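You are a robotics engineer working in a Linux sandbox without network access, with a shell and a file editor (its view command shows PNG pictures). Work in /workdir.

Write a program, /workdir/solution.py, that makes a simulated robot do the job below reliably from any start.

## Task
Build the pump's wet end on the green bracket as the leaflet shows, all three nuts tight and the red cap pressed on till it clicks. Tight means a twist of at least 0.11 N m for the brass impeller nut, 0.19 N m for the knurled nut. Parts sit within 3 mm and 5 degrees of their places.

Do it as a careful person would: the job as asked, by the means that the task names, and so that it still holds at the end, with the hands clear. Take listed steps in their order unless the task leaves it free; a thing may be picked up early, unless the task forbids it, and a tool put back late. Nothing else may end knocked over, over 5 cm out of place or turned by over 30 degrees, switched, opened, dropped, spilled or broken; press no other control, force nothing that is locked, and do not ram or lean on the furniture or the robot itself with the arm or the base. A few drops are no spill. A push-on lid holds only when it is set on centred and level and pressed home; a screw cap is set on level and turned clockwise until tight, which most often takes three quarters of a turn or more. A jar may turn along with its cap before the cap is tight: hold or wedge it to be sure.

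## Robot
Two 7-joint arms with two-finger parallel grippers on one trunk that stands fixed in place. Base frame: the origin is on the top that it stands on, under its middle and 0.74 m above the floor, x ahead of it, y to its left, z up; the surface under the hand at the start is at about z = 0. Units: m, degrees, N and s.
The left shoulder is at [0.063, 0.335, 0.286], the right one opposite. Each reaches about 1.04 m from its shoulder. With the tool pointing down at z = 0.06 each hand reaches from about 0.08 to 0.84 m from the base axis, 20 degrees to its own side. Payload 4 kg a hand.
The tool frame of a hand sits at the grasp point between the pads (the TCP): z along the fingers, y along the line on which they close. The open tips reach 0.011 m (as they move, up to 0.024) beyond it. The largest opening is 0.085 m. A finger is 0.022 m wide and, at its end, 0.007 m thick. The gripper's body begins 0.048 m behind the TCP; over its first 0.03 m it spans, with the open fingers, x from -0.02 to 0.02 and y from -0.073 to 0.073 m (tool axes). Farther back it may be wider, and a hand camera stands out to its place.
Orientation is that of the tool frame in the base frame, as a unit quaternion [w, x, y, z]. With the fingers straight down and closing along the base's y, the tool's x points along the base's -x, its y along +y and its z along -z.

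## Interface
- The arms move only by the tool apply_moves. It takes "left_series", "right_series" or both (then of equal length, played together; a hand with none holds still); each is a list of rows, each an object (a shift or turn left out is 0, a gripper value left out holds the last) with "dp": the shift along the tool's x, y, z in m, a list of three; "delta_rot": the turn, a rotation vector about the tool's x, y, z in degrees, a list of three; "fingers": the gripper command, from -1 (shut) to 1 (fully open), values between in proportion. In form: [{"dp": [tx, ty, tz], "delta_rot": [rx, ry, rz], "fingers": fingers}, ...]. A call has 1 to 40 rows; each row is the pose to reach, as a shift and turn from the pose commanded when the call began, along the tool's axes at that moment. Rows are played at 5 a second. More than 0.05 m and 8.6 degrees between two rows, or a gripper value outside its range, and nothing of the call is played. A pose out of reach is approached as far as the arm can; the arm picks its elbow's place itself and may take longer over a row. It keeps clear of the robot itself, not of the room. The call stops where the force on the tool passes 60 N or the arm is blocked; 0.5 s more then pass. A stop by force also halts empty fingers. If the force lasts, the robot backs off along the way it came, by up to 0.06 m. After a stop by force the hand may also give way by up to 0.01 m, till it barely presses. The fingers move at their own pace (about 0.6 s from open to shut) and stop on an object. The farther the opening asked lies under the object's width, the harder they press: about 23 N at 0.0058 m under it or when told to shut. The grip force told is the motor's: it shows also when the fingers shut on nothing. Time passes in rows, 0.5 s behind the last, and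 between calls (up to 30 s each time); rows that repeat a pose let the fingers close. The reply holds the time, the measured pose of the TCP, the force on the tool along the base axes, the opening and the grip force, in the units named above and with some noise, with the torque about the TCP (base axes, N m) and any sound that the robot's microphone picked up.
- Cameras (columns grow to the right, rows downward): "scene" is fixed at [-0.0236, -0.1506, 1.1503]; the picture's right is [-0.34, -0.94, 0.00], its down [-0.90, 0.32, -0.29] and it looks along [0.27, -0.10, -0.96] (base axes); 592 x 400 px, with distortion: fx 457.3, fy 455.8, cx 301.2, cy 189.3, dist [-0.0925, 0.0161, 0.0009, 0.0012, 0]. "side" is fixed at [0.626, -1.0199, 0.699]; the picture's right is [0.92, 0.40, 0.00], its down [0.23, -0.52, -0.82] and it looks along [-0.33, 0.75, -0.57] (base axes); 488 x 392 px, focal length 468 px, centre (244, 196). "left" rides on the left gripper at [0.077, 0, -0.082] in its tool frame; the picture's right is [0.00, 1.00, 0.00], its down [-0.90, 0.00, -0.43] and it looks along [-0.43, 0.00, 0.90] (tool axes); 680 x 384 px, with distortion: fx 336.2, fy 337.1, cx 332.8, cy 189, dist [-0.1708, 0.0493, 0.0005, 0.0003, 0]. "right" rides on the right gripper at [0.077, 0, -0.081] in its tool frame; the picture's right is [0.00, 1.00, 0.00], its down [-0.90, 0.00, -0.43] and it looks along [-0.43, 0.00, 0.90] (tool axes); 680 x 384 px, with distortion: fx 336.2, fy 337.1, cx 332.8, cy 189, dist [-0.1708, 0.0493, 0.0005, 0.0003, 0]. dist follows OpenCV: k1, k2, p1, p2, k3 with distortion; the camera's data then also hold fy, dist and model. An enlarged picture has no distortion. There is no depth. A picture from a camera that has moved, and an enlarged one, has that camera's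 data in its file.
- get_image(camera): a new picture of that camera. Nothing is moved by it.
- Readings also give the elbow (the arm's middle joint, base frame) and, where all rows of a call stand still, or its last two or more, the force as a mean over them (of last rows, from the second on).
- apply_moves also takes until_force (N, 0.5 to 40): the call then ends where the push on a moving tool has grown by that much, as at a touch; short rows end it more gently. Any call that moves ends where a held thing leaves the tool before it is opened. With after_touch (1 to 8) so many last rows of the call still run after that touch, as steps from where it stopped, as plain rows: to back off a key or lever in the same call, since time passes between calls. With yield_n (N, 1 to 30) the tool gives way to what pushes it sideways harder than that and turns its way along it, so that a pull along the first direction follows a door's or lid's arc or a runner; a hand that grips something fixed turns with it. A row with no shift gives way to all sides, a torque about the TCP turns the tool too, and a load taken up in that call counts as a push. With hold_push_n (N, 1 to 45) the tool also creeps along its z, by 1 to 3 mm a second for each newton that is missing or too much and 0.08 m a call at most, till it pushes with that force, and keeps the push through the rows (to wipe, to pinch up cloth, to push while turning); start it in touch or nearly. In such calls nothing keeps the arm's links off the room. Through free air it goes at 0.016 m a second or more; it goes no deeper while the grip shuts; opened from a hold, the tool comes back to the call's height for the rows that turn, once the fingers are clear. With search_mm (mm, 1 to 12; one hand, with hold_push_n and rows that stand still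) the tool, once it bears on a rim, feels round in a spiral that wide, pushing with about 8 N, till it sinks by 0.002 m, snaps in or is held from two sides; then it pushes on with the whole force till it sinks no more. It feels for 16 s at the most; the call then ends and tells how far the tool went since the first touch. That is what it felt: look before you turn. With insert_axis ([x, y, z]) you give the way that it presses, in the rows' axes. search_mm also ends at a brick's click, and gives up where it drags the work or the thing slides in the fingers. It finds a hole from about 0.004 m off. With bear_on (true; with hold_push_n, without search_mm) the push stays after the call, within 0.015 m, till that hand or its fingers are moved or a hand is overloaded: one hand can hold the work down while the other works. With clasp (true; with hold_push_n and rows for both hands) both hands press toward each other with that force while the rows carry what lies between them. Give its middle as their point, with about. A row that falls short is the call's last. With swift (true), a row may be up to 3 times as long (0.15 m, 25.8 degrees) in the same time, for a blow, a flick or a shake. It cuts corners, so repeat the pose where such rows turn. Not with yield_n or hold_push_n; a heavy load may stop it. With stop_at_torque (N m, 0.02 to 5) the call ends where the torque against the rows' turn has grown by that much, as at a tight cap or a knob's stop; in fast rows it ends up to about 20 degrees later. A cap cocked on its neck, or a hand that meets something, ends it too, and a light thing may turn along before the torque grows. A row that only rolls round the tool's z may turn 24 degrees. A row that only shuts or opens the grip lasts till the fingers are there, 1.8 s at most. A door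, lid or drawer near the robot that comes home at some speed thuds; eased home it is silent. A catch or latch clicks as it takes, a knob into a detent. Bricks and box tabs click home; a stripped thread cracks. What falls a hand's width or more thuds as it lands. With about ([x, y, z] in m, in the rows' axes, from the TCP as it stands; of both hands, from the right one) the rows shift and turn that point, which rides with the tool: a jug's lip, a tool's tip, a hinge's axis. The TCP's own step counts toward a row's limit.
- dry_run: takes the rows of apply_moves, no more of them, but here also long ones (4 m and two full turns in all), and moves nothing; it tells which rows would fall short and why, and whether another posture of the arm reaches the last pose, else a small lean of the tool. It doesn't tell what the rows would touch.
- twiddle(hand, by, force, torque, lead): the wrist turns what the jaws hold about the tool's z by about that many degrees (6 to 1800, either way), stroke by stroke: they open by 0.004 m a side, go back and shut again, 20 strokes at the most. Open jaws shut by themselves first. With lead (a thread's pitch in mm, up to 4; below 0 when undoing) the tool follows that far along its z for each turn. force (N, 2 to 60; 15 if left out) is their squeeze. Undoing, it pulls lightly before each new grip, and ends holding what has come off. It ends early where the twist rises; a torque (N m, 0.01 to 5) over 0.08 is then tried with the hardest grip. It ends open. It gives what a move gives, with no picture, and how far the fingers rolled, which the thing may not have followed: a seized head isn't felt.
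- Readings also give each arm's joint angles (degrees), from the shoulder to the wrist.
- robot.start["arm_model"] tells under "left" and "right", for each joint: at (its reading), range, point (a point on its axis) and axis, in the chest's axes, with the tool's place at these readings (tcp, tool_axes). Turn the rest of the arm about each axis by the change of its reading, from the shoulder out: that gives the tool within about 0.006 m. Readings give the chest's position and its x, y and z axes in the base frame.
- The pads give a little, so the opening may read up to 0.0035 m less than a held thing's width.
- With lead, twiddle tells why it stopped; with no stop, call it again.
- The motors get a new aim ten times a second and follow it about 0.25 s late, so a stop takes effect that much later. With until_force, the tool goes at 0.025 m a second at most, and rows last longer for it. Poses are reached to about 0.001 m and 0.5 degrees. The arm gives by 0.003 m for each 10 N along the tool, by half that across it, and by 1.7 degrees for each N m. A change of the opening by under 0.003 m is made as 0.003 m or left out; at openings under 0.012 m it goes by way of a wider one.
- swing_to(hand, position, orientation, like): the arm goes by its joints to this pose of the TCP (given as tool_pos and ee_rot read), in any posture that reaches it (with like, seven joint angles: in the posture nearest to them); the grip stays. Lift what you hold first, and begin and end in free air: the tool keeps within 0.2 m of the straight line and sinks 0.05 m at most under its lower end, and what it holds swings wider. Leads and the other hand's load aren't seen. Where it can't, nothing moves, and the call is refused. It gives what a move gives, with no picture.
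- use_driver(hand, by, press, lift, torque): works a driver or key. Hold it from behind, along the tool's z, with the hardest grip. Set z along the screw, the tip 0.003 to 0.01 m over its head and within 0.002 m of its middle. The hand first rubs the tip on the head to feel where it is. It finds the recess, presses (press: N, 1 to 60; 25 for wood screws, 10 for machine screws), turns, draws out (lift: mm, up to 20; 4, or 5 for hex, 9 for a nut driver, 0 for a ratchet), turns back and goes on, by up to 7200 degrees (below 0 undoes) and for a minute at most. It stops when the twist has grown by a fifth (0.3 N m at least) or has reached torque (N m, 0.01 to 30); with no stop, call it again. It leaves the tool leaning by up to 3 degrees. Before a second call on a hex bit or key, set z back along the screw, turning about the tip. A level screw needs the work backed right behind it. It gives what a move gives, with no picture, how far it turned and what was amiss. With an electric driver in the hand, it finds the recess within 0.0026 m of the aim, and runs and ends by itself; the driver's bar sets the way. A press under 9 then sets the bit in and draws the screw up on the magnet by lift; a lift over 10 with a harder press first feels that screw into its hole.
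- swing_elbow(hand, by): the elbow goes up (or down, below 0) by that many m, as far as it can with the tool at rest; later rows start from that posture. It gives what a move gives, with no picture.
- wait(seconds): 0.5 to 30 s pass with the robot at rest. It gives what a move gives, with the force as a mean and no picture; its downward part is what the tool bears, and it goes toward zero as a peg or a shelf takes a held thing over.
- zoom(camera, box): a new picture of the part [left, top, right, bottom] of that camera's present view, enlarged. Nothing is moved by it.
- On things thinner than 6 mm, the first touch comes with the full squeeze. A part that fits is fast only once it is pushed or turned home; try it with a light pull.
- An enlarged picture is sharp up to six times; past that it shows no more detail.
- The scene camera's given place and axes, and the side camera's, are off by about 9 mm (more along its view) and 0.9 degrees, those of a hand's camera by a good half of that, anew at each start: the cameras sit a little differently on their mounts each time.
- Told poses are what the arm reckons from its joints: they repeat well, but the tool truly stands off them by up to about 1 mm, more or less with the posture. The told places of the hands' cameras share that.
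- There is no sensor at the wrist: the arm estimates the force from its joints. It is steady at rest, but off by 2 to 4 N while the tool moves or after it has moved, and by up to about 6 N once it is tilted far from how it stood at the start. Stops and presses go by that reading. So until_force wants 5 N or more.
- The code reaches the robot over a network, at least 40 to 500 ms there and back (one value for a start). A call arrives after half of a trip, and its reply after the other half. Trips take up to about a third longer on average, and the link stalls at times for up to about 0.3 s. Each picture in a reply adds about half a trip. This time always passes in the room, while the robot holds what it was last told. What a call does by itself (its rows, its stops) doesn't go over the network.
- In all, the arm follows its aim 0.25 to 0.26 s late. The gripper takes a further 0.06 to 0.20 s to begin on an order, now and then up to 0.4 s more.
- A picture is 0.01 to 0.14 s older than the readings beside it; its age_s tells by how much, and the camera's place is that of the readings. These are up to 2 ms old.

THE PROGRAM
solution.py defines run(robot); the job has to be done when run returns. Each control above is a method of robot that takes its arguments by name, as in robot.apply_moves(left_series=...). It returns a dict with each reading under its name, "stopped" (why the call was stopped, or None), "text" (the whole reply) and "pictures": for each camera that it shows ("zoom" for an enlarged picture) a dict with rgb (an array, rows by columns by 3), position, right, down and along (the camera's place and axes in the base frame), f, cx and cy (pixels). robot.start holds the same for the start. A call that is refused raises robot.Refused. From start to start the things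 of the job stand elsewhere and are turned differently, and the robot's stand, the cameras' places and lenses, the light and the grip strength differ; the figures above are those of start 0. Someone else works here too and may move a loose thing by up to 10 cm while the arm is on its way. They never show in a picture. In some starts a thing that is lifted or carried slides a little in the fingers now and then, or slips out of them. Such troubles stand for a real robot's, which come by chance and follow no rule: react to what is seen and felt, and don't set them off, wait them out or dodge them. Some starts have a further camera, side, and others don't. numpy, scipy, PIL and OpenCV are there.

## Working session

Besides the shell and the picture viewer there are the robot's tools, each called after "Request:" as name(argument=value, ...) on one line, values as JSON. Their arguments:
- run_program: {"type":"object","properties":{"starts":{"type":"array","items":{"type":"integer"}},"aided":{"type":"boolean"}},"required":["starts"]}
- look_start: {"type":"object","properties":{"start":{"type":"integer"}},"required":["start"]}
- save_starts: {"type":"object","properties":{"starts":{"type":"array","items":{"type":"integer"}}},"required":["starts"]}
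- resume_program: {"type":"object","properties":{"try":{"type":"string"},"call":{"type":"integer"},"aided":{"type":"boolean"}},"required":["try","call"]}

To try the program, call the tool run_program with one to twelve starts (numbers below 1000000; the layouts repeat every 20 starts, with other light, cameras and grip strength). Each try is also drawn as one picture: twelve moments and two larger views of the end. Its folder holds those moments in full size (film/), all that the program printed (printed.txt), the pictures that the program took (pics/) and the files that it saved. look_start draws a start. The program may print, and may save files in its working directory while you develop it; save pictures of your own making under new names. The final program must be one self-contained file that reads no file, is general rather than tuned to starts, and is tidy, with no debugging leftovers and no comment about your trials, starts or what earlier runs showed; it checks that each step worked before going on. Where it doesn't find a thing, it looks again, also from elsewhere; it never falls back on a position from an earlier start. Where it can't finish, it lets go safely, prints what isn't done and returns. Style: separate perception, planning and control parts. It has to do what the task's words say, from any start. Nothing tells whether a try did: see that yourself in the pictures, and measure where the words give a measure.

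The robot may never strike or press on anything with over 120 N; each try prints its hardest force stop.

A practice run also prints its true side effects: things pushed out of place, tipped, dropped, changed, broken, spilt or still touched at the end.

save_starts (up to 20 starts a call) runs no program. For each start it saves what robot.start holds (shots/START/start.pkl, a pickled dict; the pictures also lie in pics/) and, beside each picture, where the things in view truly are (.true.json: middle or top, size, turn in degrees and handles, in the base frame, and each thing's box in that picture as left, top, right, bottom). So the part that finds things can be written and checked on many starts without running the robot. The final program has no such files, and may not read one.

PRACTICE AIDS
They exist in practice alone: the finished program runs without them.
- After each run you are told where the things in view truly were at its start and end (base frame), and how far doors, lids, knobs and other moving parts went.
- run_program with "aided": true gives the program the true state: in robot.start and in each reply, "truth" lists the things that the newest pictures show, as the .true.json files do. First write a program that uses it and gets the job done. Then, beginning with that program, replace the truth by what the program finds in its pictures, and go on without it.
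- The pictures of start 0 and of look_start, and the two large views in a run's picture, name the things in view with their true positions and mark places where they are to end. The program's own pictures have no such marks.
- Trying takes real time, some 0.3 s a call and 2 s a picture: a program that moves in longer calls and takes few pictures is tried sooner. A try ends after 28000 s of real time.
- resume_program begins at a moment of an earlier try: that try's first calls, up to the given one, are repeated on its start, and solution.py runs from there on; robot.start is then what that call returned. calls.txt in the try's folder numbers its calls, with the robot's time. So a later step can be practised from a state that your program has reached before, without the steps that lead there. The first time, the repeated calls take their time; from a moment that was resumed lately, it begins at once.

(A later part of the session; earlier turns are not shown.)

```bash
cd /workdir; ls -la runs/041_start81 | head -12; tail -c 300 runs/041_start81/printed.txt; tail -2 runs/041_start81/calls.txt | cut -c1-200; df -h . | tail -1; free -m | head -2; for s in 84 88; do grep -a -n -B7 -A3 -E 'passed|blocked|60 N' runs/041_start$s/trace.txt | cut -c1-330; echo; done
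```

```text
total 617992
drwxr-xr-x  4 agent agent      4096 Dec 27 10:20 .
drwxr-xr-x 99 agent agent      4096 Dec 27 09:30 ..
-rw-r--r--  1 agent agent     33995 Jan  1  1970 calls.txt
drwxr-xr-x  2 agent agent      4096 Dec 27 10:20 film
-rw-r--r--  1 agent agent   1593740 Jan  1  1970 film.png
-rw-r--r--  1 agent agent 630798334 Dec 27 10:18 log.pkl
drwxr-xr-x  2 agent agent     65536 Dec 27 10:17 pics
-rw-r--r--  1 agent agent       764 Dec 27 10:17 printed.txt
-rw-r--r--  1 agent agent    133332 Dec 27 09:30 solution.py
-rw-r--r--  1 agent agent    155983 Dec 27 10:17 trace.txt
 'it is no longer as it ']
D red [223, 54, 8] tilt 180 ok []
D impeller [-430, 27, 11] tilt 0 ok []
D brass [-131, 46, 8] tilt 180 ok []
D spring [81, 164, 8] tilt 0 FAILED the spring seal left the fingers []
D cover [126, 0, 27] tilt 0 ok []
D knurled [112, 85, 9] tilt 180 ok []
real 2832 cpu 1029
1642 2583.2 s apply_moves
1643 2584.2 s apply_moves
/dev/vda        252G   24G   58G  29% /
               total        used        free      shared  buff/cache   available
Mem:            3984         391        3184          13         666        3593
1406-  #1884 t=2417.2 apply l n=6 {'until_force': 6} p=[174.9, 613.7, 51.6] yaw=-112.3 F=[-0.7, -3.0, 2.8] w=32.8 q=[-60, 28, 10, 132, -14, 21, 14] 
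1407-  #1885 t=2418.3 apply l n=2  p=[174.9, 613.6, 50.4] yaw=-112.3 F=[-0.7, -2.0, 2.9] w=42.4 q=[-60, 29, 10, 132, -14, 21, 14] 
1408-  #1886 t=2419.3 apply l n=2  p=[175.0, 612.8, 106.0] yaw=-112.2 F=[-0.3, -2.7, 2.0] w=42.4 q=[-56, 20, 15, 129, -9, 32, 10] 
1409-  #1888 t=2426.9 apply l n=30  p=[373.7, 140.9, 92.4] yaw=84.7 F=[-0.1, -3.6, 1.1] w=36.5 q=[8, 31, -31, 118, 26, 38, 39] 
1410-  recognise [('knurl', 0.57)] [375.0, 141.0] -> knurled nut [375.5, 141.8, 10.2] yaw=17.4 tilt=0.0 s=0.66  | true-est [0.5, 0.2, 0.3] tilt 0
1411-  take left lean=0 yaw=85 cost=69 suits=True
1412-  scan 1 0.3 s; missing {'spring seal': -1, 'impeller': -1, 'diffuser ring': 2, 'red cap': 1}
1413:  #1891 t=2429.9 apply l n=3  p=[374.8, 141.3, 89.6] yaw=84.7 F=[0.3, -3.6, 3.8] w=36.5 q=[8, 31, -31, 118, 26, 38, 39] {'stopped': 'stopped in row 2 (left hand): the force on the tool passed its limit at 60 N (the readings are from after the ', 'stops so far': '1, the hardest at 60 N', 'stopped in row 2 (left hand)': 'the 
1414:  Trouble with the first: stopped in row 2 (left hand): the force on the tool passed its limit at 60 N (the readings are from after the stop); the commanded pose is now the measured one.
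1415:  #1892 t=2431.8 apply l n=6  p=[373.7, 140.5, 200.4] yaw=84.8 F=[-1.1, -2.6, 0.5] w=36.5 q=[1, 20, -39, 109, 15, 56, 49] {'stops so far': '1, the hardest at 60 N'}
1416:  #1893 t=2434.4 apply l n=6  p=[397.5, 158.7, 420.8] yaw=89.0 F=[-1.1, -2.9, 2.0] w=36.5 q=[-3, 11, -38, 75, 7, 95, 57] {'stops so far': '1, the hardest at 60 N'}
1417:  #1894 t=2440.1 swing l n=0  p=[-66.9, 601.8, 500.2] yaw=-65.0 F=[-0.9, -3.2, 1.0] w=36.5 q=[-96, 0, 20, 71, 0, 109, 0] {'stops so far': '1, the hardest at 60 N'}
1418:  #1895 t=2446.9 swing r n=0  p=[227.1, 12.0, 420.4] yaw=-116.2 F=[2.3, -1.0, -0.7] w=25.3 q=[62, 9, -2, 75, 0, 95, 0] {'stops so far': '1, the hardest at 60 N'}
1419:  #1897 t=2450.4 apply r n=14  p=[376.5, 141.5, 93.4] yaw=-87.7 F=[2.6, 0.9, -0.1] w=36.8 q=[54, 47, -3, 77, 2, 57, 35] {'stops so far': '1, the hardest at 60 N'}
1420-  recognise [('knurl', 0.66)] [375.0, 142.0] -> knurled nut [376.2, 141.6, 10.1] yaw=17.4 tilt=0.0 s=0.71  | true-est [-0.2, 0.4, 0.4] tilt 0
1421-  take right lean=0 yaw=-88 cost=106 suits=True
1422-  scan 1 0.3 s; missing {'spring seal': -1, 'impeller': -1, 'diffuser ring': 2, 'red cap': 1}
1423:  #1900 t=2453.3 apply r n=3  p=[380.6, 143.5, 81.5] yaw=-87.7 F=[1.1, 1.1, 0.3] w=37.1 q=[54, 48, -3, 76, 2, 56, 35] {'stopped': 'stopped in row 2 (right hand): the force on the tool passed its limit at 60 N (the readings are from after the', 'stops so far': '2, the hardest at 60 N', 'stopped in row 2 (right hand)': 'the f
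1424:  Trouble with the first: stopped in row 2 (right hand): the force on the tool passed its limit at 60 N (the readings are from after the stop); the commanded pose is now the measured one.
1425:  #1901 t=2455.0 apply r n=6  p=[380.3, 143.0, 200.2] yaw=-87.7 F=[1.2, 0.3, -1.6] w=37.1 q=[54, 40, -4, 68, 2, 72, 35] {'stops so far': '2, the hardest at 60 N'}
1426:  #1903 t=2461.2 apply r n=23  p=[376.2, 142.3, 105.5] yaw=113.0 F=[1.8, -0.1, 0.0] w=37.1 q=[74, 48, 35, 78, -28, 62, -103] {'stops so far': '2, the hardest at 60 N'}
1427:  #1904 t=2463.1 apply r n=7  p=[376.7, 141.0, 93.8] yaw=92.5 F=[2.0, 0.6, 0.6] w=36.8 q=[76, 50, 39, 78, -33, 62, -120] {'stops so far': '2, the hardest at 60 N'}
1428-  recognise [('knurl', 0.71)] [376.0, 142.0] -> knurled nut [376.2, 142.0, 10.5] yaw=17.0 tilt=0.0 s=0.54  | true-est [-0.2, -0.0, 0.0] tilt 0
1429-  take right lean=0 yaw=92 cost=121 suits=True
1430-  recognise [('red c', 0.42), ('knurl', 0.4)] [371.0, 119.0] -> None  | true-est [49.1, 421.5, -10.5] tilt 0
1431-  recognise [('knurl', 0.36)] [376.0, 143.0] -> knurled nut [376.1, 142.7, 9.6] yaw=10.3 tilt=0.0 s=0.33  | true-est [-0.1, -0.7, 0.9] tilt 0
1432-  recognise [('knurl', 0.29)] [333.0, 132.0] -> None  | true-est [43.3, 10.0, 0.5] tilt 0
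1433-  scan 1 11.4 s; missing {'spring seal': -1, 'impeller': -1, 'diffuser ring': 2, 'knurled nut': 1, 'red cap': 1}
1434:  #1910 t=2472.2 apply r n=3  p=[384.6, 142.7, 66.6] yaw=92.0 F=[11.8, 0.0, 11.3] w=37.6 q=[74, 53, 37, 78, -35, 61, -118] {'stops so far': '2, the hardest at 60 N'}
1435:  #1911 t=2473.6 apply r n=4  p=[384.4, 142.1, 65.0] yaw=92.0 F=[22.2, 2.2, 20.7] w=38.1 q=[73, 53, 36, 77, -35, 61, -119] {'stops so far': '2, the hardest at 60 N'}
1436:  #1912 t=2475.0 apply r n=4  p=[384.8, 142.3, 65.2] yaw=92.0 F=[33.7, 3.4, 28.2] w=38.1 q=[73, 53, 36, 78, -35, 61, -119] {'stops so far': '2, the hardest at 60 N'}
1437:  #1913 t=2476.9 apply r n=4  p=[385.4, 143.0, 65.4] yaw=92.5 F=[0.4, 0.3, -0.6] w=37.1 q=[72, 53, 36, 77, -35, 62, -118] {'stopped': 'stopped in row 4 (right hand): the arm was blocked (hand on something outside); the commanded pose is now the ', 'stops so far': '3, the hardest at 60 N', 'stopped in row 4 (right hand)': 't
1438:  #1914 t=2478.3 apply r n=4  p=[386.5, 142.0, 65.0] yaw=91.8 F=[15.2, 0.8, 8.4] w=37.1 q=[74, 53, 37, 78, -34, 59, -119] {'stops so far': '3, the hardest at 60 N'}
1439:  #1915 t=2479.7 apply r n=4  p=[385.0, 141.9, 63.4] yaw=91.8 F=[26.9, 3.7, 15.6] w=37.1 q=[73, 53, 36, 77, -34, 61, -119] {'stops so far': '3, the hardest at 60 N'}
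1440:  #1916 t=2481.1 apply r n=4  p=[385.1, 142.0, 63.4] yaw=91.7 F=[38.2, 6.0, 21.2] w=37.1 q=[73, 53, 36, 77, -34, 61, -119] {'stops so far': '3, the hardest at 60 N'}
1441:  #1917 t=2483.0 apply r n=4  p=[385.2, 142.9, 64.0] yaw=92.4 F=[1.3, 0.3, -0.3] w=37.1 q=[72, 54, 35, 76, -34, 62, -118] {'stopped': 'stopped in row 4 (right hand): the arm was blocked (hand on something outside); the commanded pose is now the ', 'stops so far': '4, the hardest at 60 N', 'stopped in row 4 (right hand)': 't
1442-  close knurled nut [377.0, 142.0, 10.2] yaw=17.1 tilt=0.0 s=0.54  | true-est [-1.0, 0.0, 0.3] tilt 0
1443:  #1919 t=2484.3 apply r n=4 {'until_force': 8} p=[387.1, 142.6, 62.6] yaw=92.4 F=[3.9, -0.4, -2.0] w=36.8 q=[74, 53, 36, 78, -34, 59, -119] {'stopped': 'stopped in row 2 (right hand): the force on the tool changed by as much as was asked; the commanded pose now l', 'stops so far': '4, the hardest at 60 N', 'stopped in row 
1444:  #1920 t=2485.1 apply r n=1  p=[387.3, 142.5, 63.0] yaw=92.3 F=[5.2, 0.4, -2.0] w=36.8 q=[74, 53, 36, 78, -34, 59, -119] {'stops so far': '4, the hardest at 60 N'}
1445:  #1921 t=2486.0 apply r n=2  p=[388.4, 140.0, 66.5] yaw=91.3 F=[17.5, 3.1, -2.7] w=35.5 q=[75, 53, 38, 79, -33, 58, -121] {'stops so far': '4, the hardest at 60 N'}
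1446:  #1922 t=2487.2 apply r n=4 {'until_force': 8} p=[387.9, 140.2, 65.2] yaw=91.4 F=[1.3, 1.2, -0.3] w=37.1 q=[75, 53, 37, 79, -33, 59, -120] {'stopped': 'stopped in row 2 (right hand): the force on the tool changed by as much as was asked; the commanded pose now l', 'stops so far': '4, the hardest at 60 N', 'stopped in row 2
1447:  #1923 t=2487.9 apply r n=1  p=[388.2, 140.4, 65.7] yaw=91.5 F=[0.8, 1.2, 0.0] w=37.1 q=[75, 53, 37, 79, -33, 59, -120] {'stops so far': '4, the hardest at 60 N'}
1448:  #1924 t=2488.9 apply r n=2  p=[388.5, 140.3, 68.0] yaw=91.5 F=[1.1, 0.8, -1.2] w=37.1 q=[75, 53, 37, 79, -33, 59, -121] {'stops so far': '4, the hardest at 60 N'}
1449:  #1925 t=2490.2 apply r n=4 {'until_force': 8} p=[389.6, 140.6, 61.7] yaw=91.5 F=[2.0, -0.3, -0.5] w=37.1 q=[74, 53, 37, 78, -33, 58, -120] {'stopped': 'stopped in row 2 (right hand): the force on the tool changed by as much as was asked; the commanded pose now l', 'stops so far': '4, the hardest at 60 N', 'stopped in row 
1450:  #1926 t=2491.0 apply r n=1  p=[389.4, 140.4, 62.1] yaw=91.1 F=[3.8, 0.4, -0.9] w=36.8 q=[74, 53, 37, 78, -33, 58, -120] {'stops so far': '4, the hardest at 60 N'}
1451:  #1927 t=2492.0 apply r n=2  p=[388.4, 140.1, 64.3] yaw=91.3 F=[3.3, -0.2, -0.7] w=36.8 q=[75, 53, 37, 79, -33, 59, -120] {'stops so far': '4, the hardest at 60 N'}
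1452:  #1928 t=2493.2 apply r n=4 {'until_force': 8} p=[389.8, 139.7, 58.4] yaw=91.1 F=[5.7, 0.6, -1.3] w=36.8 q=[74, 54, 36, 78, -34, 58, -120] {'stopped': 'stopped in row 2 (right hand): the force on the tool changed by as much as was asked; the commanded pose now l', 'stops so far': '4, the hardest at 60 N', 'stopped in row 2
1453:  #1929 t=2494.0 apply r n=1  p=[390.0, 139.4, 58.6] yaw=91.0 F=[6.5, 0.2, -0.4] w=36.8 q=[74, 54, 37, 78, -33, 58, -121] {'stops so far': '4, the hardest at 60 N'}
1454:  #1930 t=2495.0 apply r n=2  p=[389.0, 140.0, 62.4] yaw=91.1 F=[5.2, -0.8, -1.3] w=36.8 q=[74, 53, 37, 78, -33, 59, -121] {'stops so far': '4, the hardest at 60 N'}
1455-  Trouble with the first: the fingers met something.
1456:  #1931 t=2497.0 apply r n=7  p=[385.0, 140.6, 201.6] yaw=91.1 F=[1.8, -1.6, -1.1] w=37.1 q=[76, 44, 41, 70, -27, 75, -126] {'stops so far': '4, the hardest at 60 N'}
1457:  #1933 t=2502.1 apply r n=21  p=[325.8, 120.0, 299.8] yaw=-156.1 F=[2.6, 0.5, -0.9] w=85.1 q=[82, 20, 22, 87, 6, 59, -41] {'stops so far': '4, the hardest at 60 N'}
1458-  recognise [('knurl', 0.75), ('knurl', 0.7)] [377.0, 142.0] -> knurled nut [376.3, 141.5, 9.7] yaw=12.0 tilt=0.0 s=0.69  | true-est [-0.3, 0.5, 0.8] tilt 0
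1459-  recognise [('seal ', 0.74), ('seal ', 0.53)] [456.0, -201.0] -> diffuser ring [456.7, -204.6, -1.6] yaw=0.0 tilt=0.0 s=0.85  | true-est [-0.7, 1.6, 2.1] tilt 0
1460-  recognise [('red c', 0.34), ('knurl', 0.29)] [593.0, -232.0] -> None  | true-est [-172.9, 772.9, -0.5] tilt 0
1461-  recognise [('knurl', 0.26)] [140.0, -25.0] -> None  | true-est [235.7, 166.7, 10.5] tilt 0
1462-  recognise [('knurl', 0.25), ('knurl', 0.25)] [376.0, 129.0] -> knurled nut [376.2, 142.0, 9.9] yaw=9.8 tilt=0.0 s=0.59  | true-est [-0.2, -0.0, 0.6] tilt 0
1463-  recognise [('red c', 0.2), ('knurl', 0.18)] [403.0, 523.0] -> None  | true-est [16.6, 17.8, -0.5] tilt 0
1464-  recognise [('red c', 0.18), ('knurl', 0.16)] [409.0, 359.0] -> None  | true-est [11.0, 182.3, -0.5] tilt 0
1465-  recognise [('knurl', 0.17)] [373.0, 274.0] -> None  | true-est [37.4, 100.9, -9.5] tilt 0
1466-  recognise [('knurl', 0.17), ('knurl', 0.16)] [273.0, 117.0] -> None  | true-est [102.8, 24.9, 0.5] tilt 0
1467-  scan 4 32.8 s; missing {'spring seal': -1, 'impeller': -1, 'diffuser ring': 1, 'knurled nut': 1, 'red cap': 1}
1468:  #1948 t=2526.3 apply r n=12  p=[173.5, 77.0, 296.1] yaw=-106.0 F=[2.7, 1.1, -0.9] w=85.1 q=[82, 4, 7, 108, 1, 50, -2] {'stops so far': '4, the hardest at 60 N'}
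1469-  recognise [('red c', 0.35), ('knurl', 0.3)] [584.0, -231.0] -> None  | true-est [-163.9, 772.3, -0.5] tilt 0
1470-  recognise [('knurl', 0.32)] [376.0, 142.0] -> knurled nut [375.4, 141.8, 10.1] yaw=7.7 tilt=0.0 s=0.45  | true-est [0.6, 0.2, 0.4] tilt 0
1471-  recognise [('red c', 0.23), ('knurl', 0.19)] [365.0, 134.0] -> None  | true-est [54.7, 406.9, -10.5] tilt 0
1472-  recognise [('knurl', 0.2), ('red c', 0.18)] [264.0, 117.0] -> None  | true-est [111.7, 25.0, 0.5] tilt 0
1473-  scan 4 17.6 s; missing {'spring seal': -1, 'impeller': -1, 'diffuser ring': 1, 'knurled nut': 1, 'red cap': 1}
1474:  #1958 t=2542.3 apply r n=14  p=[287.6, -103.6, 298.7] yaw=-170.7 F=[0.6, 1.2, 0.9] w=85.1 q=[76, -7, 15, 118, 20, 58, -60] {'stops so far': '4, the hardest at 60 N'}
1475-  recognise [('red c', 0.41), ('knurl', 0.28)] [130.0, -90.0] -> None  | true-est [290.3, 631.3, -0.5] tilt 0
1476-  recognise [('red c', 0.39), ('knurl', 0.38)] [373.0, 119.0] -> None  | true-est [46.7, 421.9, -10.5] tilt 0
1477-  recognise [('knurl', 0.34)] [375.0, 142.0] -> knurled nut [376.5, 142.0, 9.9] yaw=8.1 tilt=0.0 s=0.32  | true-est [-0.5, 0.0, 0.6] tilt 0
--
1480-  recognise [('red c', 0.29), ('knurl', 0.28)] [324.0, 131.0] -> None  | true-est [95.8, 409.6, -10.5] tilt 0
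1481-  recognise [('red c', 0.21)] [467.0, -485.0] -> None  | true-est [-47.1, 1025.5, -0.5] tilt 0
1482-  recognise [('knurl', 0.21), ('knurl', 0.19)] [269.0, 110.0] -> None  | true-est [106.5, 31.9, 0.5] tilt 0
1483-  recognise [('knurl', 0.19)] [480.0, -484.0] -> None  | true-est [-104.4, 625.8, 10.5] tilt 0
1484-  recognise [('red c', 0.17)] [287.0, -504.0] -> None  | true-est [132.5, 1044.8, -0.5] tilt 0
1485-  recognise [('knurl', 0.16)] [526.0, -486.0] -> None  | true-est [-149.9, 627.9, 10.5] tilt 0
1486-  scan 4 33.8 s; missing {'spring seal': -1, 'impeller': -1, 'diffuser ring': 1, 'knurled nut': 1, 'red cap': 1}
1487:  #1975 t=2568.8 apply r n=12  p=[314.4, 170.2, 254.9] yaw=-117.3 F=[1.8, 0.3, 0.0] w=85.1 q=[69, 26, 8, 85, -3, 54, 2] {'stops so far': '4, the hardest at 60 N'}
1488-  recognise [('knurl', 0.67), ('red c', 0.28)] [378.0, 140.0] -> knurled nut [376.2, 141.5, 9.4] yaw=10.1 tilt=0.0 s=0.59  | true-est [-0.2, 0.5, 1.1] tilt 0
1489-  scan 1 4.1 s; missing {'spring seal': -1, 'impeller': -1, 'diffuser ring': 1, 'knurled nut': 1, 'red cap': 1}
1490:  #1979 t=2575.8 apply r n=14  p=[407.1, 194.0, 246.4] yaw=178.1 F=[-0.2, -0.1, -1.5] w=85.1 q=[57, 54, 17, 33, -20, 100, -51] {'stops so far': '4, the hardest at 60 N'}
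1491-  recognise [('diffu', 0.45), ('knurl', 0.44)] [376.0, 142.0] -> knurled nut [376.0, 141.5, 9.8] yaw=11.9 tilt=0.0 s=0.60  | true-est [0.0, 0.5, 0.7] tilt 0
1492-  recognise [('knurl', 0.29)] [376.0, 127.0] -> knurled nut [375.8, 141.5, 9.7] yaw=10.0 tilt=0.0 s=0.54  | true-est [0.2, 0.5, 0.8] tilt 0
1493-  recognise [('knurl', 0.27)] [381.0, 146.0] -> knurled nut [372.2, 139.6, 0.0] yaw=12.1 tilt=0.0 s=0.53  | true-est [3.8, 2.4, 10.5] tilt 0
1494-  recognise [('knurl', 0.17), ('red c', 0.15)] [378.0, 277.0] -> None  | true-est [32.4, 97.8, -9.5] tilt 0
1495-  scan 1 12.9 s; missing {'spring seal': -1, 'impeller': -1, 'diffuser ring': 1, 'knurled nut': 1, 'red cap': 1}
1496:  #1986 t=2590.3 apply r n=23  p=[334.7, 192.3, 257.2] yaw=-52.1 F=[1.6, 1.0, -0.4] w=85.1 q=[53, 38, -10, 63, -2, 75, 68] {'stops so far': '4, the hardest at 60 N'}
< truncated lines 116-126 >
...the hardest at 60 N'}
1508-  recognise [('knurl', 0.0)] [383.0, 23.0] -> None  | true-est [-7.4, 119.4, 10.5] tilt 0
1509-  Trouble with the first: it is no longer as it was.
1510:  #2001 t=2619.5 apply r n=6  p=[389.8, 20.5, 201.6] yaw=-158.3 F=[1.7, -0.3, -1.3] w=36.8 q=[61, 29, 22, 90, -11, 62, -16] {'stops so far': '4, the hardest at 60 N'}
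1511:  #2003 t=2622.9 apply r n=13  p=[287.5, -103.1, 298.8] yaw=-101.2 F=[3.8, 1.4, -0.2] w=84.8 q=[55, -8, 19, 118, -11, 55, 48] {'stops so far': '4, the hardest at 60 N'}
1512-  recognise [('knurl', 0.23), ('red c', 0.2)] [267.0, 113.0] -> None  | true-est [109.0, 29.2, 0.5] tilt 0
1513-  recognise [('knurl', 0.17), ('knurl', 0.16)] [370.0, 113.0] -> None  | true-est [5.9, 28.5, 0.5] tilt 0
1514-  scan 4 9.0 s; missing {'spring seal': -1, 'impeller': -1, 'diffuser ring': 1, 'knurled nut': 1, 'red cap': 1}
1515:  #2011 t=2632.1 apply r n=13  p=[366.3, 188.3, 300.3] yaw=-121.0 F=[1.8, -0.7, 0.1] w=84.8 q=[70, 28, 17, 75, -9, 60, 6] {'stops so far': '4, the hardest at 60 N'}
1516-  recognise [('knurl', 0.63), ('knurl', 0.62)] [377.0, 140.0] -> knurled nut [376.2, 141.7, 9.6] yaw=10.2 tilt=0.0 s=0.63  | true-est [-0.2, 0.3, 0.9] tilt 0
1517-  recognise [('red c', 0.52), ('knurl', 0.44)] [155.0, 573.0] -> None  | true-est [264.6, -32.0, -0.5] tilt 0
1518-  recognise [('knurl', 0.28), ('knurl', 0.26)] [379.0, 151.0] -> knurled nut [376.2, 141.7, 9.7] yaw=8.4 tilt=0.0 s=0.58  | true-est [-0.2, 0.3, 0.8] tilt 0
1519-  recognise [('knurl', 0.2), ('red c', 0.18)] [372.0, 282.0] -> None  | true-est [37.8, 93.0, -9.5] tilt 0
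1520-  recognise [('red c', 0.15)] [408.0, 362.0] -> None  | true-est [11.9, 179.4, -0.5] tilt 0
1521-  scan 4 21.9 s; missing {'spring seal': -1, 'impeller': -1, 'diffuser ring': 1, 'knurled nut': 1, 'red cap': 1}
1522:  #2022 t=2650.6 apply r n=13  p=[288.1, -104.2, 299.4] yaw=-170.8 F=[1.7, 1.3, -0.7] w=84.8 q=[84, -8, 22, 118, 22, 59, -62] {'stops so far': '4, the hardest at 60 N'}
1523-  recognise [('red c', 0.42)] [127.0, -88.0] -> None  | true-est [293.0, 629.1, -0.5] tilt 0
1524-  recognise [('red c', 0.37), ('knurl', 0.35)] [373.0, 120.0] -> None  | true-est [47.3, 420.5, -10.5] tilt 0
1525-  recognise [('knurl', 0.35)] [375.0, 143.0] -> knurled nut [376.0, 142.1, 9.9] yaw=11.9 tilt=0.0 s=0.31  | true-est [-0.0, -0.1, 0.6] tilt 0
--
1529-  recognise [('knurl', 0.28)] [139.0, -92.0] -> None  | true-est [237.5, 233.7, 10.5] tilt 0
1530-  recognise [('red c', 0.22)] [466.0, -485.0] -> None  | true-est [-46.2, 1025.9, -0.5] tilt 0
1531-  recognise [('knurl', 0.19)] [481.0, -483.0] -> None  | true-est [-104.9, 625.5, 10.5] tilt 0
1532-  recognise [('knurl', 0.19), ('knurl', 0.19)] [270.0, 110.0] -> None  | true-est [106.4, 32.5, 0.5] tilt 0
1533-  recognise [('red c', 0.18)] [288.0, -505.0] -> None  | true-est [132.0, 1046.0, -0.5] tilt 0
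1534-  recognise [('knurl', 0.16)] [526.0, -486.0] -> None  | true-est [-150.4, 628.3, 10.5] tilt 0
1535-  scan 4 38.9 s; missing {'spring seal': -1, 'impeller': -1, 'diffuser ring': 1, 'knurled nut': 1, 'red cap': 1}
1536:  #2040 t=2678.6 apply r n=12  p=[314.9, 170.3, 254.8] yaw=-117.5 F=[2.1, -0.6, -0.4] w=84.8 q=[75, 26, 17, 86, -8, 54, 6] {'stops so far': '4, the hardest at 60 N'}
1537-  recognise [('knurl', 0.67), ('red c', 0.28)] [378.0, 140.0] -> knurled nut [376.1, 141.6, 9.5] yaw=10.3 tilt=0.0 s=0.60  | true-est [-0.1, 0.4, 1.0] tilt 0
1538-  scan 1 4.1 s; missing {'spring seal': -1, 'impeller': -1, 'diffuser ring': 1, 'knurled nut': 1, 'red cap': 1}
1539:  #2044 t=2685.7 apply r n=14  p=[407.3, 193.8, 246.3] yaw=178.0 F=[1.0, -0.6, -0.5] w=84.8 q=[60, 54, 26, 33, -27, 101, -48] {'stops so far': '4, the hardest at 60 N'}
1540-  recognise [('diffu', 0.45), ('knurl', 0.44)] [376.0, 142.0] -> knurled nut [375.8, 141.8, 9.8] yaw=10.2 tilt=0.0 s=0.64  | true-est [0.2, 0.2, 0.7] tilt 0
1541-  recognise [('knurl', 0.29)] [376.0, 127.0] -> knurled nut [375.8, 141.6, 9.7] yaw=10.2 tilt=0.0 s=0.51  | true-est [0.2, 0.4, 0.8] tilt 0
1542-  recognise [('knurl', 0.26)] [381.0, 147.0] -> knurled nut [372.0, 139.9, 0.1] yaw=12.1 tilt=0.0 s=0.52  | true-est [4.0, 2.1, 10.4] tilt 0
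1543-  recognise [('knurl', 0.18), ('red c', 0.16)] [377.0, 277.0] -> None  | true-est [32.8, 97.7, -9.5] tilt 0
1544-  scan 1 15.1 s; missing {'spring seal': -1, 'impeller': -1, 'diffuser ring': 1, 'knurled nut': 1, 'red cap': 1}
1545:  #2051 t=2700.7 apply r n=23  p=[335.1, 193.1, 257.4] yaw=-52.3 F=[1.1, 0.3, -0.9] w=84.8 q=[59, 38, 2, 62, -10, 76, 72] {'stops so far': '4, the hardest at 60 N'}
1546-  recognise [('knurl', 0.58), ('red c', 0.29)] [377.0, 141.0] -> knurled nut [376.1, 141.4, 9.7] yaw=8.2 tilt=0.0 s=0.57  | true-est [-0.1, 0.6, 0.8] tilt 0
1547-  recognise [('red c', 0.37), ('knurl', 0.26)] [137.0, -26.0] -> None  | true-est [283.4, 567.1, -0.5] tilt 0
1548-  recognise [('knurl', 0.15)] [270.0, 280.0] -> None  | true-est [139.8, 94.6, -9.5] tilt 0
1549-  scan 1 11.7 s; missing {'spring seal': -1, 'impeller': -1, 'diffuser ring': 1, 'knurled nut': 1, 'red cap': 1}
1550:  #2057 t=2712.1 apply r n=14  p=[348.7, 234.8, 214.2] yaw=-117.2 F=[1.9, -0.8, -0.2] w=84.8 q=[68, 55, 17, 37, -13, 94, 5] {'stops so far': '4, the hardest at 60 N'}
1551-  recognise [('knurl', 0.43)] [377.0, 141.0] -> knurled nut [376.0, 140.9, 9.5] yaw=10.0 tilt=0.0 s=0.48  | true-est [-0.0, 1.1, 1.0] tilt 0
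1552-  recognise [('knurl', 0.34), ('red c', 0.32)] [381.0, 156.0] -> knurled nut [376.0, 141.0, 9.5] yaw=10.1 tilt=0.0 s=0.55  | true-est [0.0, 1.0, 1.0] tilt 0
1553-  recognise [('knurl', 0.26), ('red c', 0.26)] [372.0, 285.0] -> None  | true-est [37.6, 90.2, -9.5] tilt 0
1554-  recognise [('red c', 0.18)] [488.0, -22.0] -> None  | true-est [-68.5, 563.0, -0.5] tilt 0
1555-  scan 1 12.6 s; missing {'spring seal': -1, 'impeller': -1, 'diffuser ring': 1, 'knurled nut': 1, 'red cap': 1}
1556:  #2063 t=2724.1 apply r n=9  p=[228.4, 11.3, 417.6] yaw=-117.1 F=[1.0, 0.4, -1.5] w=84.8 q=[80, 9, 19, 77, -2, 94, 2] {'stops so far': '4, the hardest at 60 N'}
1557:  #2064 t=2732.9 swing r n=0  p=[-17.4, -619.4, 499.9] yaw=75.2 F=[3.1, 0.5, -0.1] w=84.8 q=[-77, -1, 28, 71, 0, 109, 0] {'stops so far': '4, the hardest at 60 N'}
1558:  #2065 t=2739.1 swing l n=0  p=[400.6, 159.8, 419.6] yaw=153.1 F=[-2.4, -1.9, 0.1] w=36.5 q=[25, 9, -2, 76, 0, 95, 0] {'stops so far': '4, the hardest at 60 N'}
1559:  #2067 t=2743.4 apply l n=18  p=[457.9, 523.0, 82.8] yaw=-147.4 F=[-1.1, -3.2, 1.2] w=36.5 q=[-14, 35, 18, 105, -15, 42, 8] {'stops so far': '4, the hardest at 60 N'}
1560-  recognise [('knurl', 0.36)] [457.0, 523.0] -> None  | true-est [-47.0, -147.7, 0.6] tilt 0
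1561-  Trouble with the first: it is no longer as it was.
1562:  #2069 t=2746.8 apply l n=6  p=[457.3, 523.0, 200.6] yaw=-147.4 F=[-1.6, -3.3, 1.1] w=36.5 q=[-12, 25, 21, 97, -10, 60, 3] {'stops so far': '4, the hardest at 60 N'}
1563:  #2071 t=2749.7 apply l n=10  p=[338.2, 490.0, 299.9] yaw=174.8 F=[-0.3, -3.0, -0.2] w=85.1 q=[-18, -8, 22, 118, -12, 57, 51] {'stops so far': '4, the hardest at 60 N'}
1564-  recognise [('red c', 0.95), ('red c', 0.5)] [419.0, 540.0] -> red cap [419.1, 540.3, 1.5] yaw=0.0 tilt=0.0 s=0.83  | true-est [0.9, 0.7, -2.0] tilt 0
1565-  recognise [('knurl', 0.43)] [157.0, 582.0] -> None  | true-est [253.1, -207.3, 0.5] tilt 0
1566-  recognise [('knurl', 0.43)] [376.0, 141.0] -> knurled nut [375.8, 140.7, 9.9] yaw=10.2 tilt=0.0 s=0.44  | true-est [0.2, 1.3, 0.6] tilt 0
--
1568-  recognise [('knurl', 0.35)] [124.0, 592.0] -> None  | true-est [286.1, -216.9, 0.5] tilt 0
1569-  recognise [('knurl', 0.3)] [208.0, 615.0] -> None  | true-est [201.7, -240.4, 0.5] tilt 0
1570-  recognise [('knurl', 0.24), ('red c', 0.22)] [370.0, 292.0] -> None  | true-est [40.0, 82.6, -9.5] tilt 0
1571-  recognise [('red c', 0.19), ('knurl', 0.16)] [441.0, 890.0] -> None  | true-est [-21.4, -349.1, -0.5] tilt 0
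1572-  recognise [('knurl', 0.18)] [575.0, 624.0] -> None  | true-est [-165.1, -249.1, 0.5] tilt 0
1573-  recognise [('knurl', 0.17), ('red c', 0.16)] [412.0, 390.0] -> None  | true-est [-1.6, -14.7, 0.5] tilt 0
1574-  scan 4 32.8 s; missing {'spring seal': -1, 'impeller': -1, 'diffuser ring': 1, 'knurled nut': 1}
1575:  #2087 t=2773.5 apply l n=12  p=[357.8, 627.5, 299.9] yaw=-135.3 F=[-0.3, -3.5, 2.6] w=85.1 q=[-24, 4, 23, 107, -3, 52, 3] {'stops so far': '4, the hardest at 60 N'}
1576-  recognise [('knurl', 0.5)] [229.0, 636.0] -> None  | true-est [181.0, -261.2, 0.5] tilt 0
1577-  recognise [('knurl', 0.46)] [153.0, 585.0] -> None  | true-est [256.8, -209.7, 0.5] tilt 0
1578-  recognise [('knurl', 0.42)] [205.0, 627.0] -> None  | true-est [205.3, -251.6, 0.5] tilt 0
1579-  recognise [('knurl', 0.29)] [153.0, 886.0] -> None  | true-est [256.5, -510.6, 0.5] tilt 0
1580-  recognise [('knurl', 0.21), ('knurl', 0.21)] [62.0, 889.0] -> None  | true-est [347.9, -514.1, 0.5] tilt 0
1581-  recognise [('knurl', 0.2)] [645.0, 616.0] -> None  | true-est [-235.2, -241.0, 0.5] tilt 0
1582-  scan 4 20.6 s; missing {'spring seal': -1, 'impeller': -1, 'diffuser ring': 1, 'knurled nut': 1}
1583:  #2099 t=2791.2 apply l n=18  p=[337.8, 170.3, 300.0] yaw=-174.8 F=[-0.3, -2.6, 1.7] w=85.1 q=[18, 3, -12, 105, 1, 72, -35] {'stops so far': '4, the hardest at 60 N'}
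1584-  recognise [('knurl', 0.6), ('knurl', 0.56)] [375.0, 140.0] -> knurled nut [375.6, 141.4, 9.8] yaw=10.0 tilt=0.0 s=0.50  | true-est [0.4, 0.6, 0.7] tilt 0
1585-  recognise [('knurl', 0.49), ('knurl', 0.41)] [158.0, 573.0] -> None  | true-est [252.2, -198.2, 0.5] tilt 0
1586-  recognise [('knurl', 0.43)] [124.0, 590.0] -> None  | true-est [285.8, -214.6, 0.5] tilt 0
1587-  recognise [('knurl', 0.38), ('knurl', 0.34)] [210.0, 608.0] -> None  | true-est [199.5, -232.8, 0.5] tilt 0
1588-  recognise [('knurl', 0.19)] [375.0, 128.0] -> knurled nut [375.7, 141.3, 9.9] yaw=10.0 tilt=0.0 s=0.46  | true-est [0.3, 0.7, 0.6] tilt 0
1589-  recognise [('knurl', 0.19)] [373.0, 278.0] -> None  | true-est [36.7, 97.4, -9.5] tilt 0
1590-  scan 4 16.6 s; missing {'spring seal': -1, 'impeller': -1, 'diffuser ring': 1, 'knurled nut': 1}
1591:  #2111 t=2804.9 apply l n=10  p=[298.3, 208.2, 251.8] yaw=153.2 F=[0.5, -3.8, 3.0] w=85.1 q=[19, -12, -6, 130, -2, 47, 3] {'stops so far': '4, the hardest at 60 N'}
1592-  recognise [('knurl', 0.7), ('knurl', 0.24)] [377.0, 140.0] -> knurled nut [375.6, 141.4, 10.5] yaw=2.0 tilt=0.0 s=0.79  | true-est [0.4, 0.6, 0.0] tilt 0
1593-  recognise [('knurl', 0.17)] [371.0, 276.0] -> None  | true-est [39.3, 99.3, -9.5] tilt 0
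1594-  recognise [('knurl', 0.15)] [406.0, 358.0] -> None  | true-est [3.6, 16.8, 0.5] tilt 0
1595-  scan 1 6.3 s; missing {'spring seal': -1, 'impeller': -1, 'diffuser ring': 1, 'knurled nut': 1}
1596:  #2117 t=2812.8 apply l n=14  p=[315.3, 115.6, 238.0] yaw=88.3 F=[-1.4, -2.4, 2.9] w=85.1 q=[34, 14, -15, 106, 11, 69, 38] {'stops so far': '4, the hardest at 60 N'}
1597-  recognise [('knurl', 0.37)] [376.0, 142.0] -> knurled nut [375.2, 141.3, 10.1] yaw=10.1 tilt=0.0 s=0.32  | true-est [0.8, 0.7, 0.4] tilt 0
1598-  recognise [('knurl', 0.34)] [371.0, 126.0] -> None  | true-est [4.9, 16.5, 0.5] tilt 0
1599-  recognise [('knurl', 0.22)] [268.0, 113.0] -> None  | true-est [107.8, 28.7, 0.5] tilt 0
1600-  recognise [('knurl', 0.2)] [328.0, 134.0] -> None  | true-est [47.6, 8.4, 0.5] tilt 0
1601-  scan 1 10.4 s; missing {'spring seal': -1, 'impeller': -1, 'diffuser ring': 1, 'knurled nut': 1}
1602:  #2124 t=2824.3 apply l n=23  p=[388.9, 250.5, 238.3] yaw=-141.5 F=[-2.1, -3.9, 2.2] w=85.1 q=[18, 14, 14, 106, -11, 69, -39] {'stops so far': '4, the hardest at 60 N'}
1603-  recognise [('knurl', 0.32)] [381.0, 152.0] -> None  | true-est [-5.3, -10.3, 10.5] tilt 0
1604-  recognise [('knurl', 0.29)] [374.0, 141.0] -> knurled nut [375.8, 141.6, 9.8] yaw=9.9 tilt=0.0 s=0.38  | true-est [0.2, 0.4, 0.7] tilt 0
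1605-  recognise [('knurl', 0.25)] [376.0, 283.0] -> None  | true-est [33.6, 91.7, -9.5] tilt 0
1606-  scan 1 8.2 s; missing {'spring seal': -1, 'impeller': -1, 'diffuser ring': 1, 'knurled nut': 1}
1607:  #2130 t=2833.0 apply l n=14  p=[448.2, 133.1, 208.0] yaw=153.5 F=[-0.4, -4.4, 3.4] w=85.1 q=[27, 40, 1, 71, -1, 93, 0] {'stops so far': '4, the hardest at 60 N'}
1608-  recognise [('knurl', 0.4)] [374.0, 142.0] -> knurled nut [375.0, 141.7, 9.7] yaw=10.2 tilt=0.0 s=0.44  | true-est [1.0, 0.3, 0.8] tilt 0
1609-  recognise [('knurl', 0.33)] [382.0, 136.0] -> None  | true-est [-6.1, 5.5, 10.5] tilt 0
1610-  recognise [('knurl', 0.19)] [418.0, 348.0] -> knurled nut [417.3, 357.0, 0.0] yaw=9.9 tilt=0.0 s=0.30  | true-est [-7.3, 18.0, 0.5] tilt 0
1611-  recognise [('knurl', 0.16)] [340.0, 139.0] -> None  | true-est [35.9, 3.4, 0.5] tilt 0
1612-  scan 1 8.5 s; missing {'spring seal': -1, 'impeller': -1, 'diffuser ring': 1, 'knurled nut': 1}
1613:  #2137 t=2842.4 apply l n=12  p=[417.9, 357.1, 83.7] yaw=114.9 F=[-1.5, -1.8, 1.9] w=36.8 q=[-12, 28, -10, 121, 8, 32, 61] {'stops so far': '4, the hardest at 60 N'}
1614-  recognise [('knurl', 0.3)] [417.0, 357.0] -> None  | true-est [-7.3, 18.0, 0.5] tilt 0
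1615-  Trouble with the first: it is no longer as it was.
1616:  #2139 t=2845.9 apply l n=6  p=[417.5, 357.2, 200.6] yaw=114.9 F=[-2.0, -2.6, 2.0] w=36.8 q=[-15, 15, -13, 111, 4, 54, 66] {'stops so far': '4, the hardest at 60 N'}
1617:  #2140 t=2846.9 apply l n=2  p=[417.6, 357.1, 220.7] yaw=114.9 F=[-2.5, -1.9, -0.1] w=36.8 q=[-15, 13, -13, 109, 3, 58, 66] {'stops so far': '4, the hardest at 60 N'}
1618-real 3457 cpu 1308

117-  take right lean=20 yaw=-61 cost=299 suits=False
118-  scan 1 0.8 s; missing {}
119-  #143 t=237.2 apply r n=3  p=[293.8, 209.7, 64.0] yaw=-61.4 F=[0.4, -7.7, 13.5] w=38.4 q=[29, 62, -57, 86, 46, 46, 26] 
120-  #144 t=238.8 apply r n=4  p=[294.7, 209.6, 63.4] yaw=-61.5 F=[1.2, -12.1, 20.5] w=38.4 q=[29, 61, -57, 86, 47, 46, 25] 
121-  #145 t=240.4 apply r n=4  p=[294.3, 210.0, 63.9] yaw=-61.4 F=[1.3, -17.7, 29.8] w=38.4 q=[29, 61, -57, 87, 46, 45, 26] 
122-  #146 t=242.0 apply r n=4  p=[294.3, 210.2, 64.3] yaw=-61.5 F=[2.2, -20.5, 39.9] w=38.4 q=[29, 61, -57, 87, 46, 45, 26] 
123-  #147 t=243.6 apply r n=4  p=[294.8, 209.8, 63.8] yaw=-61.7 F=[4.3, -22.5, 45.9] w=38.4 q=[29, 61, -56, 86, 46, 45, 26] 
124:  #148 t=244.9 apply r n=4  p=[294.3, 209.9, 63.8] yaw=-61.4 F=[-0.7, -1.0, 1.8] w=38.4 q=[29, 61, -56, 86, 46, 46, 26] {'stopped': 'stopped in row 3 (right hand): the force on the tool passed its limit at 61 N (the readings are from after the', 'stops so far': '1, the hardest at 61 N', 'stopped in row 3 (right hand)': 'the 
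125-  #149 t=246.5 apply r n=4  p=[293.9, 210.3, 64.6] yaw=-61.2 F=[-0.7, -6.2, 11.7] w=38.4 q=[29, 61, -57, 87, 46, 45, 27] {'stops so far': '1, the hardest at 61 N'}
126-  #150 t=248.1 apply r n=4  p=[294.5, 209.9, 64.0] yaw=-61.3 F=[1.0, -8.5, 21.3] w=38.4 q=[29, 61, -56, 86, 46, 45, 26] {'stops so far': '1, the hardest at 61 N'}
127-  close ceramic seal ring92 [291.4, 212.4, 0.3] yaw=118.8 tilt=0.0 s=0.74  | true-est [-0.4, -0.4, -0.5] tilt 93
```

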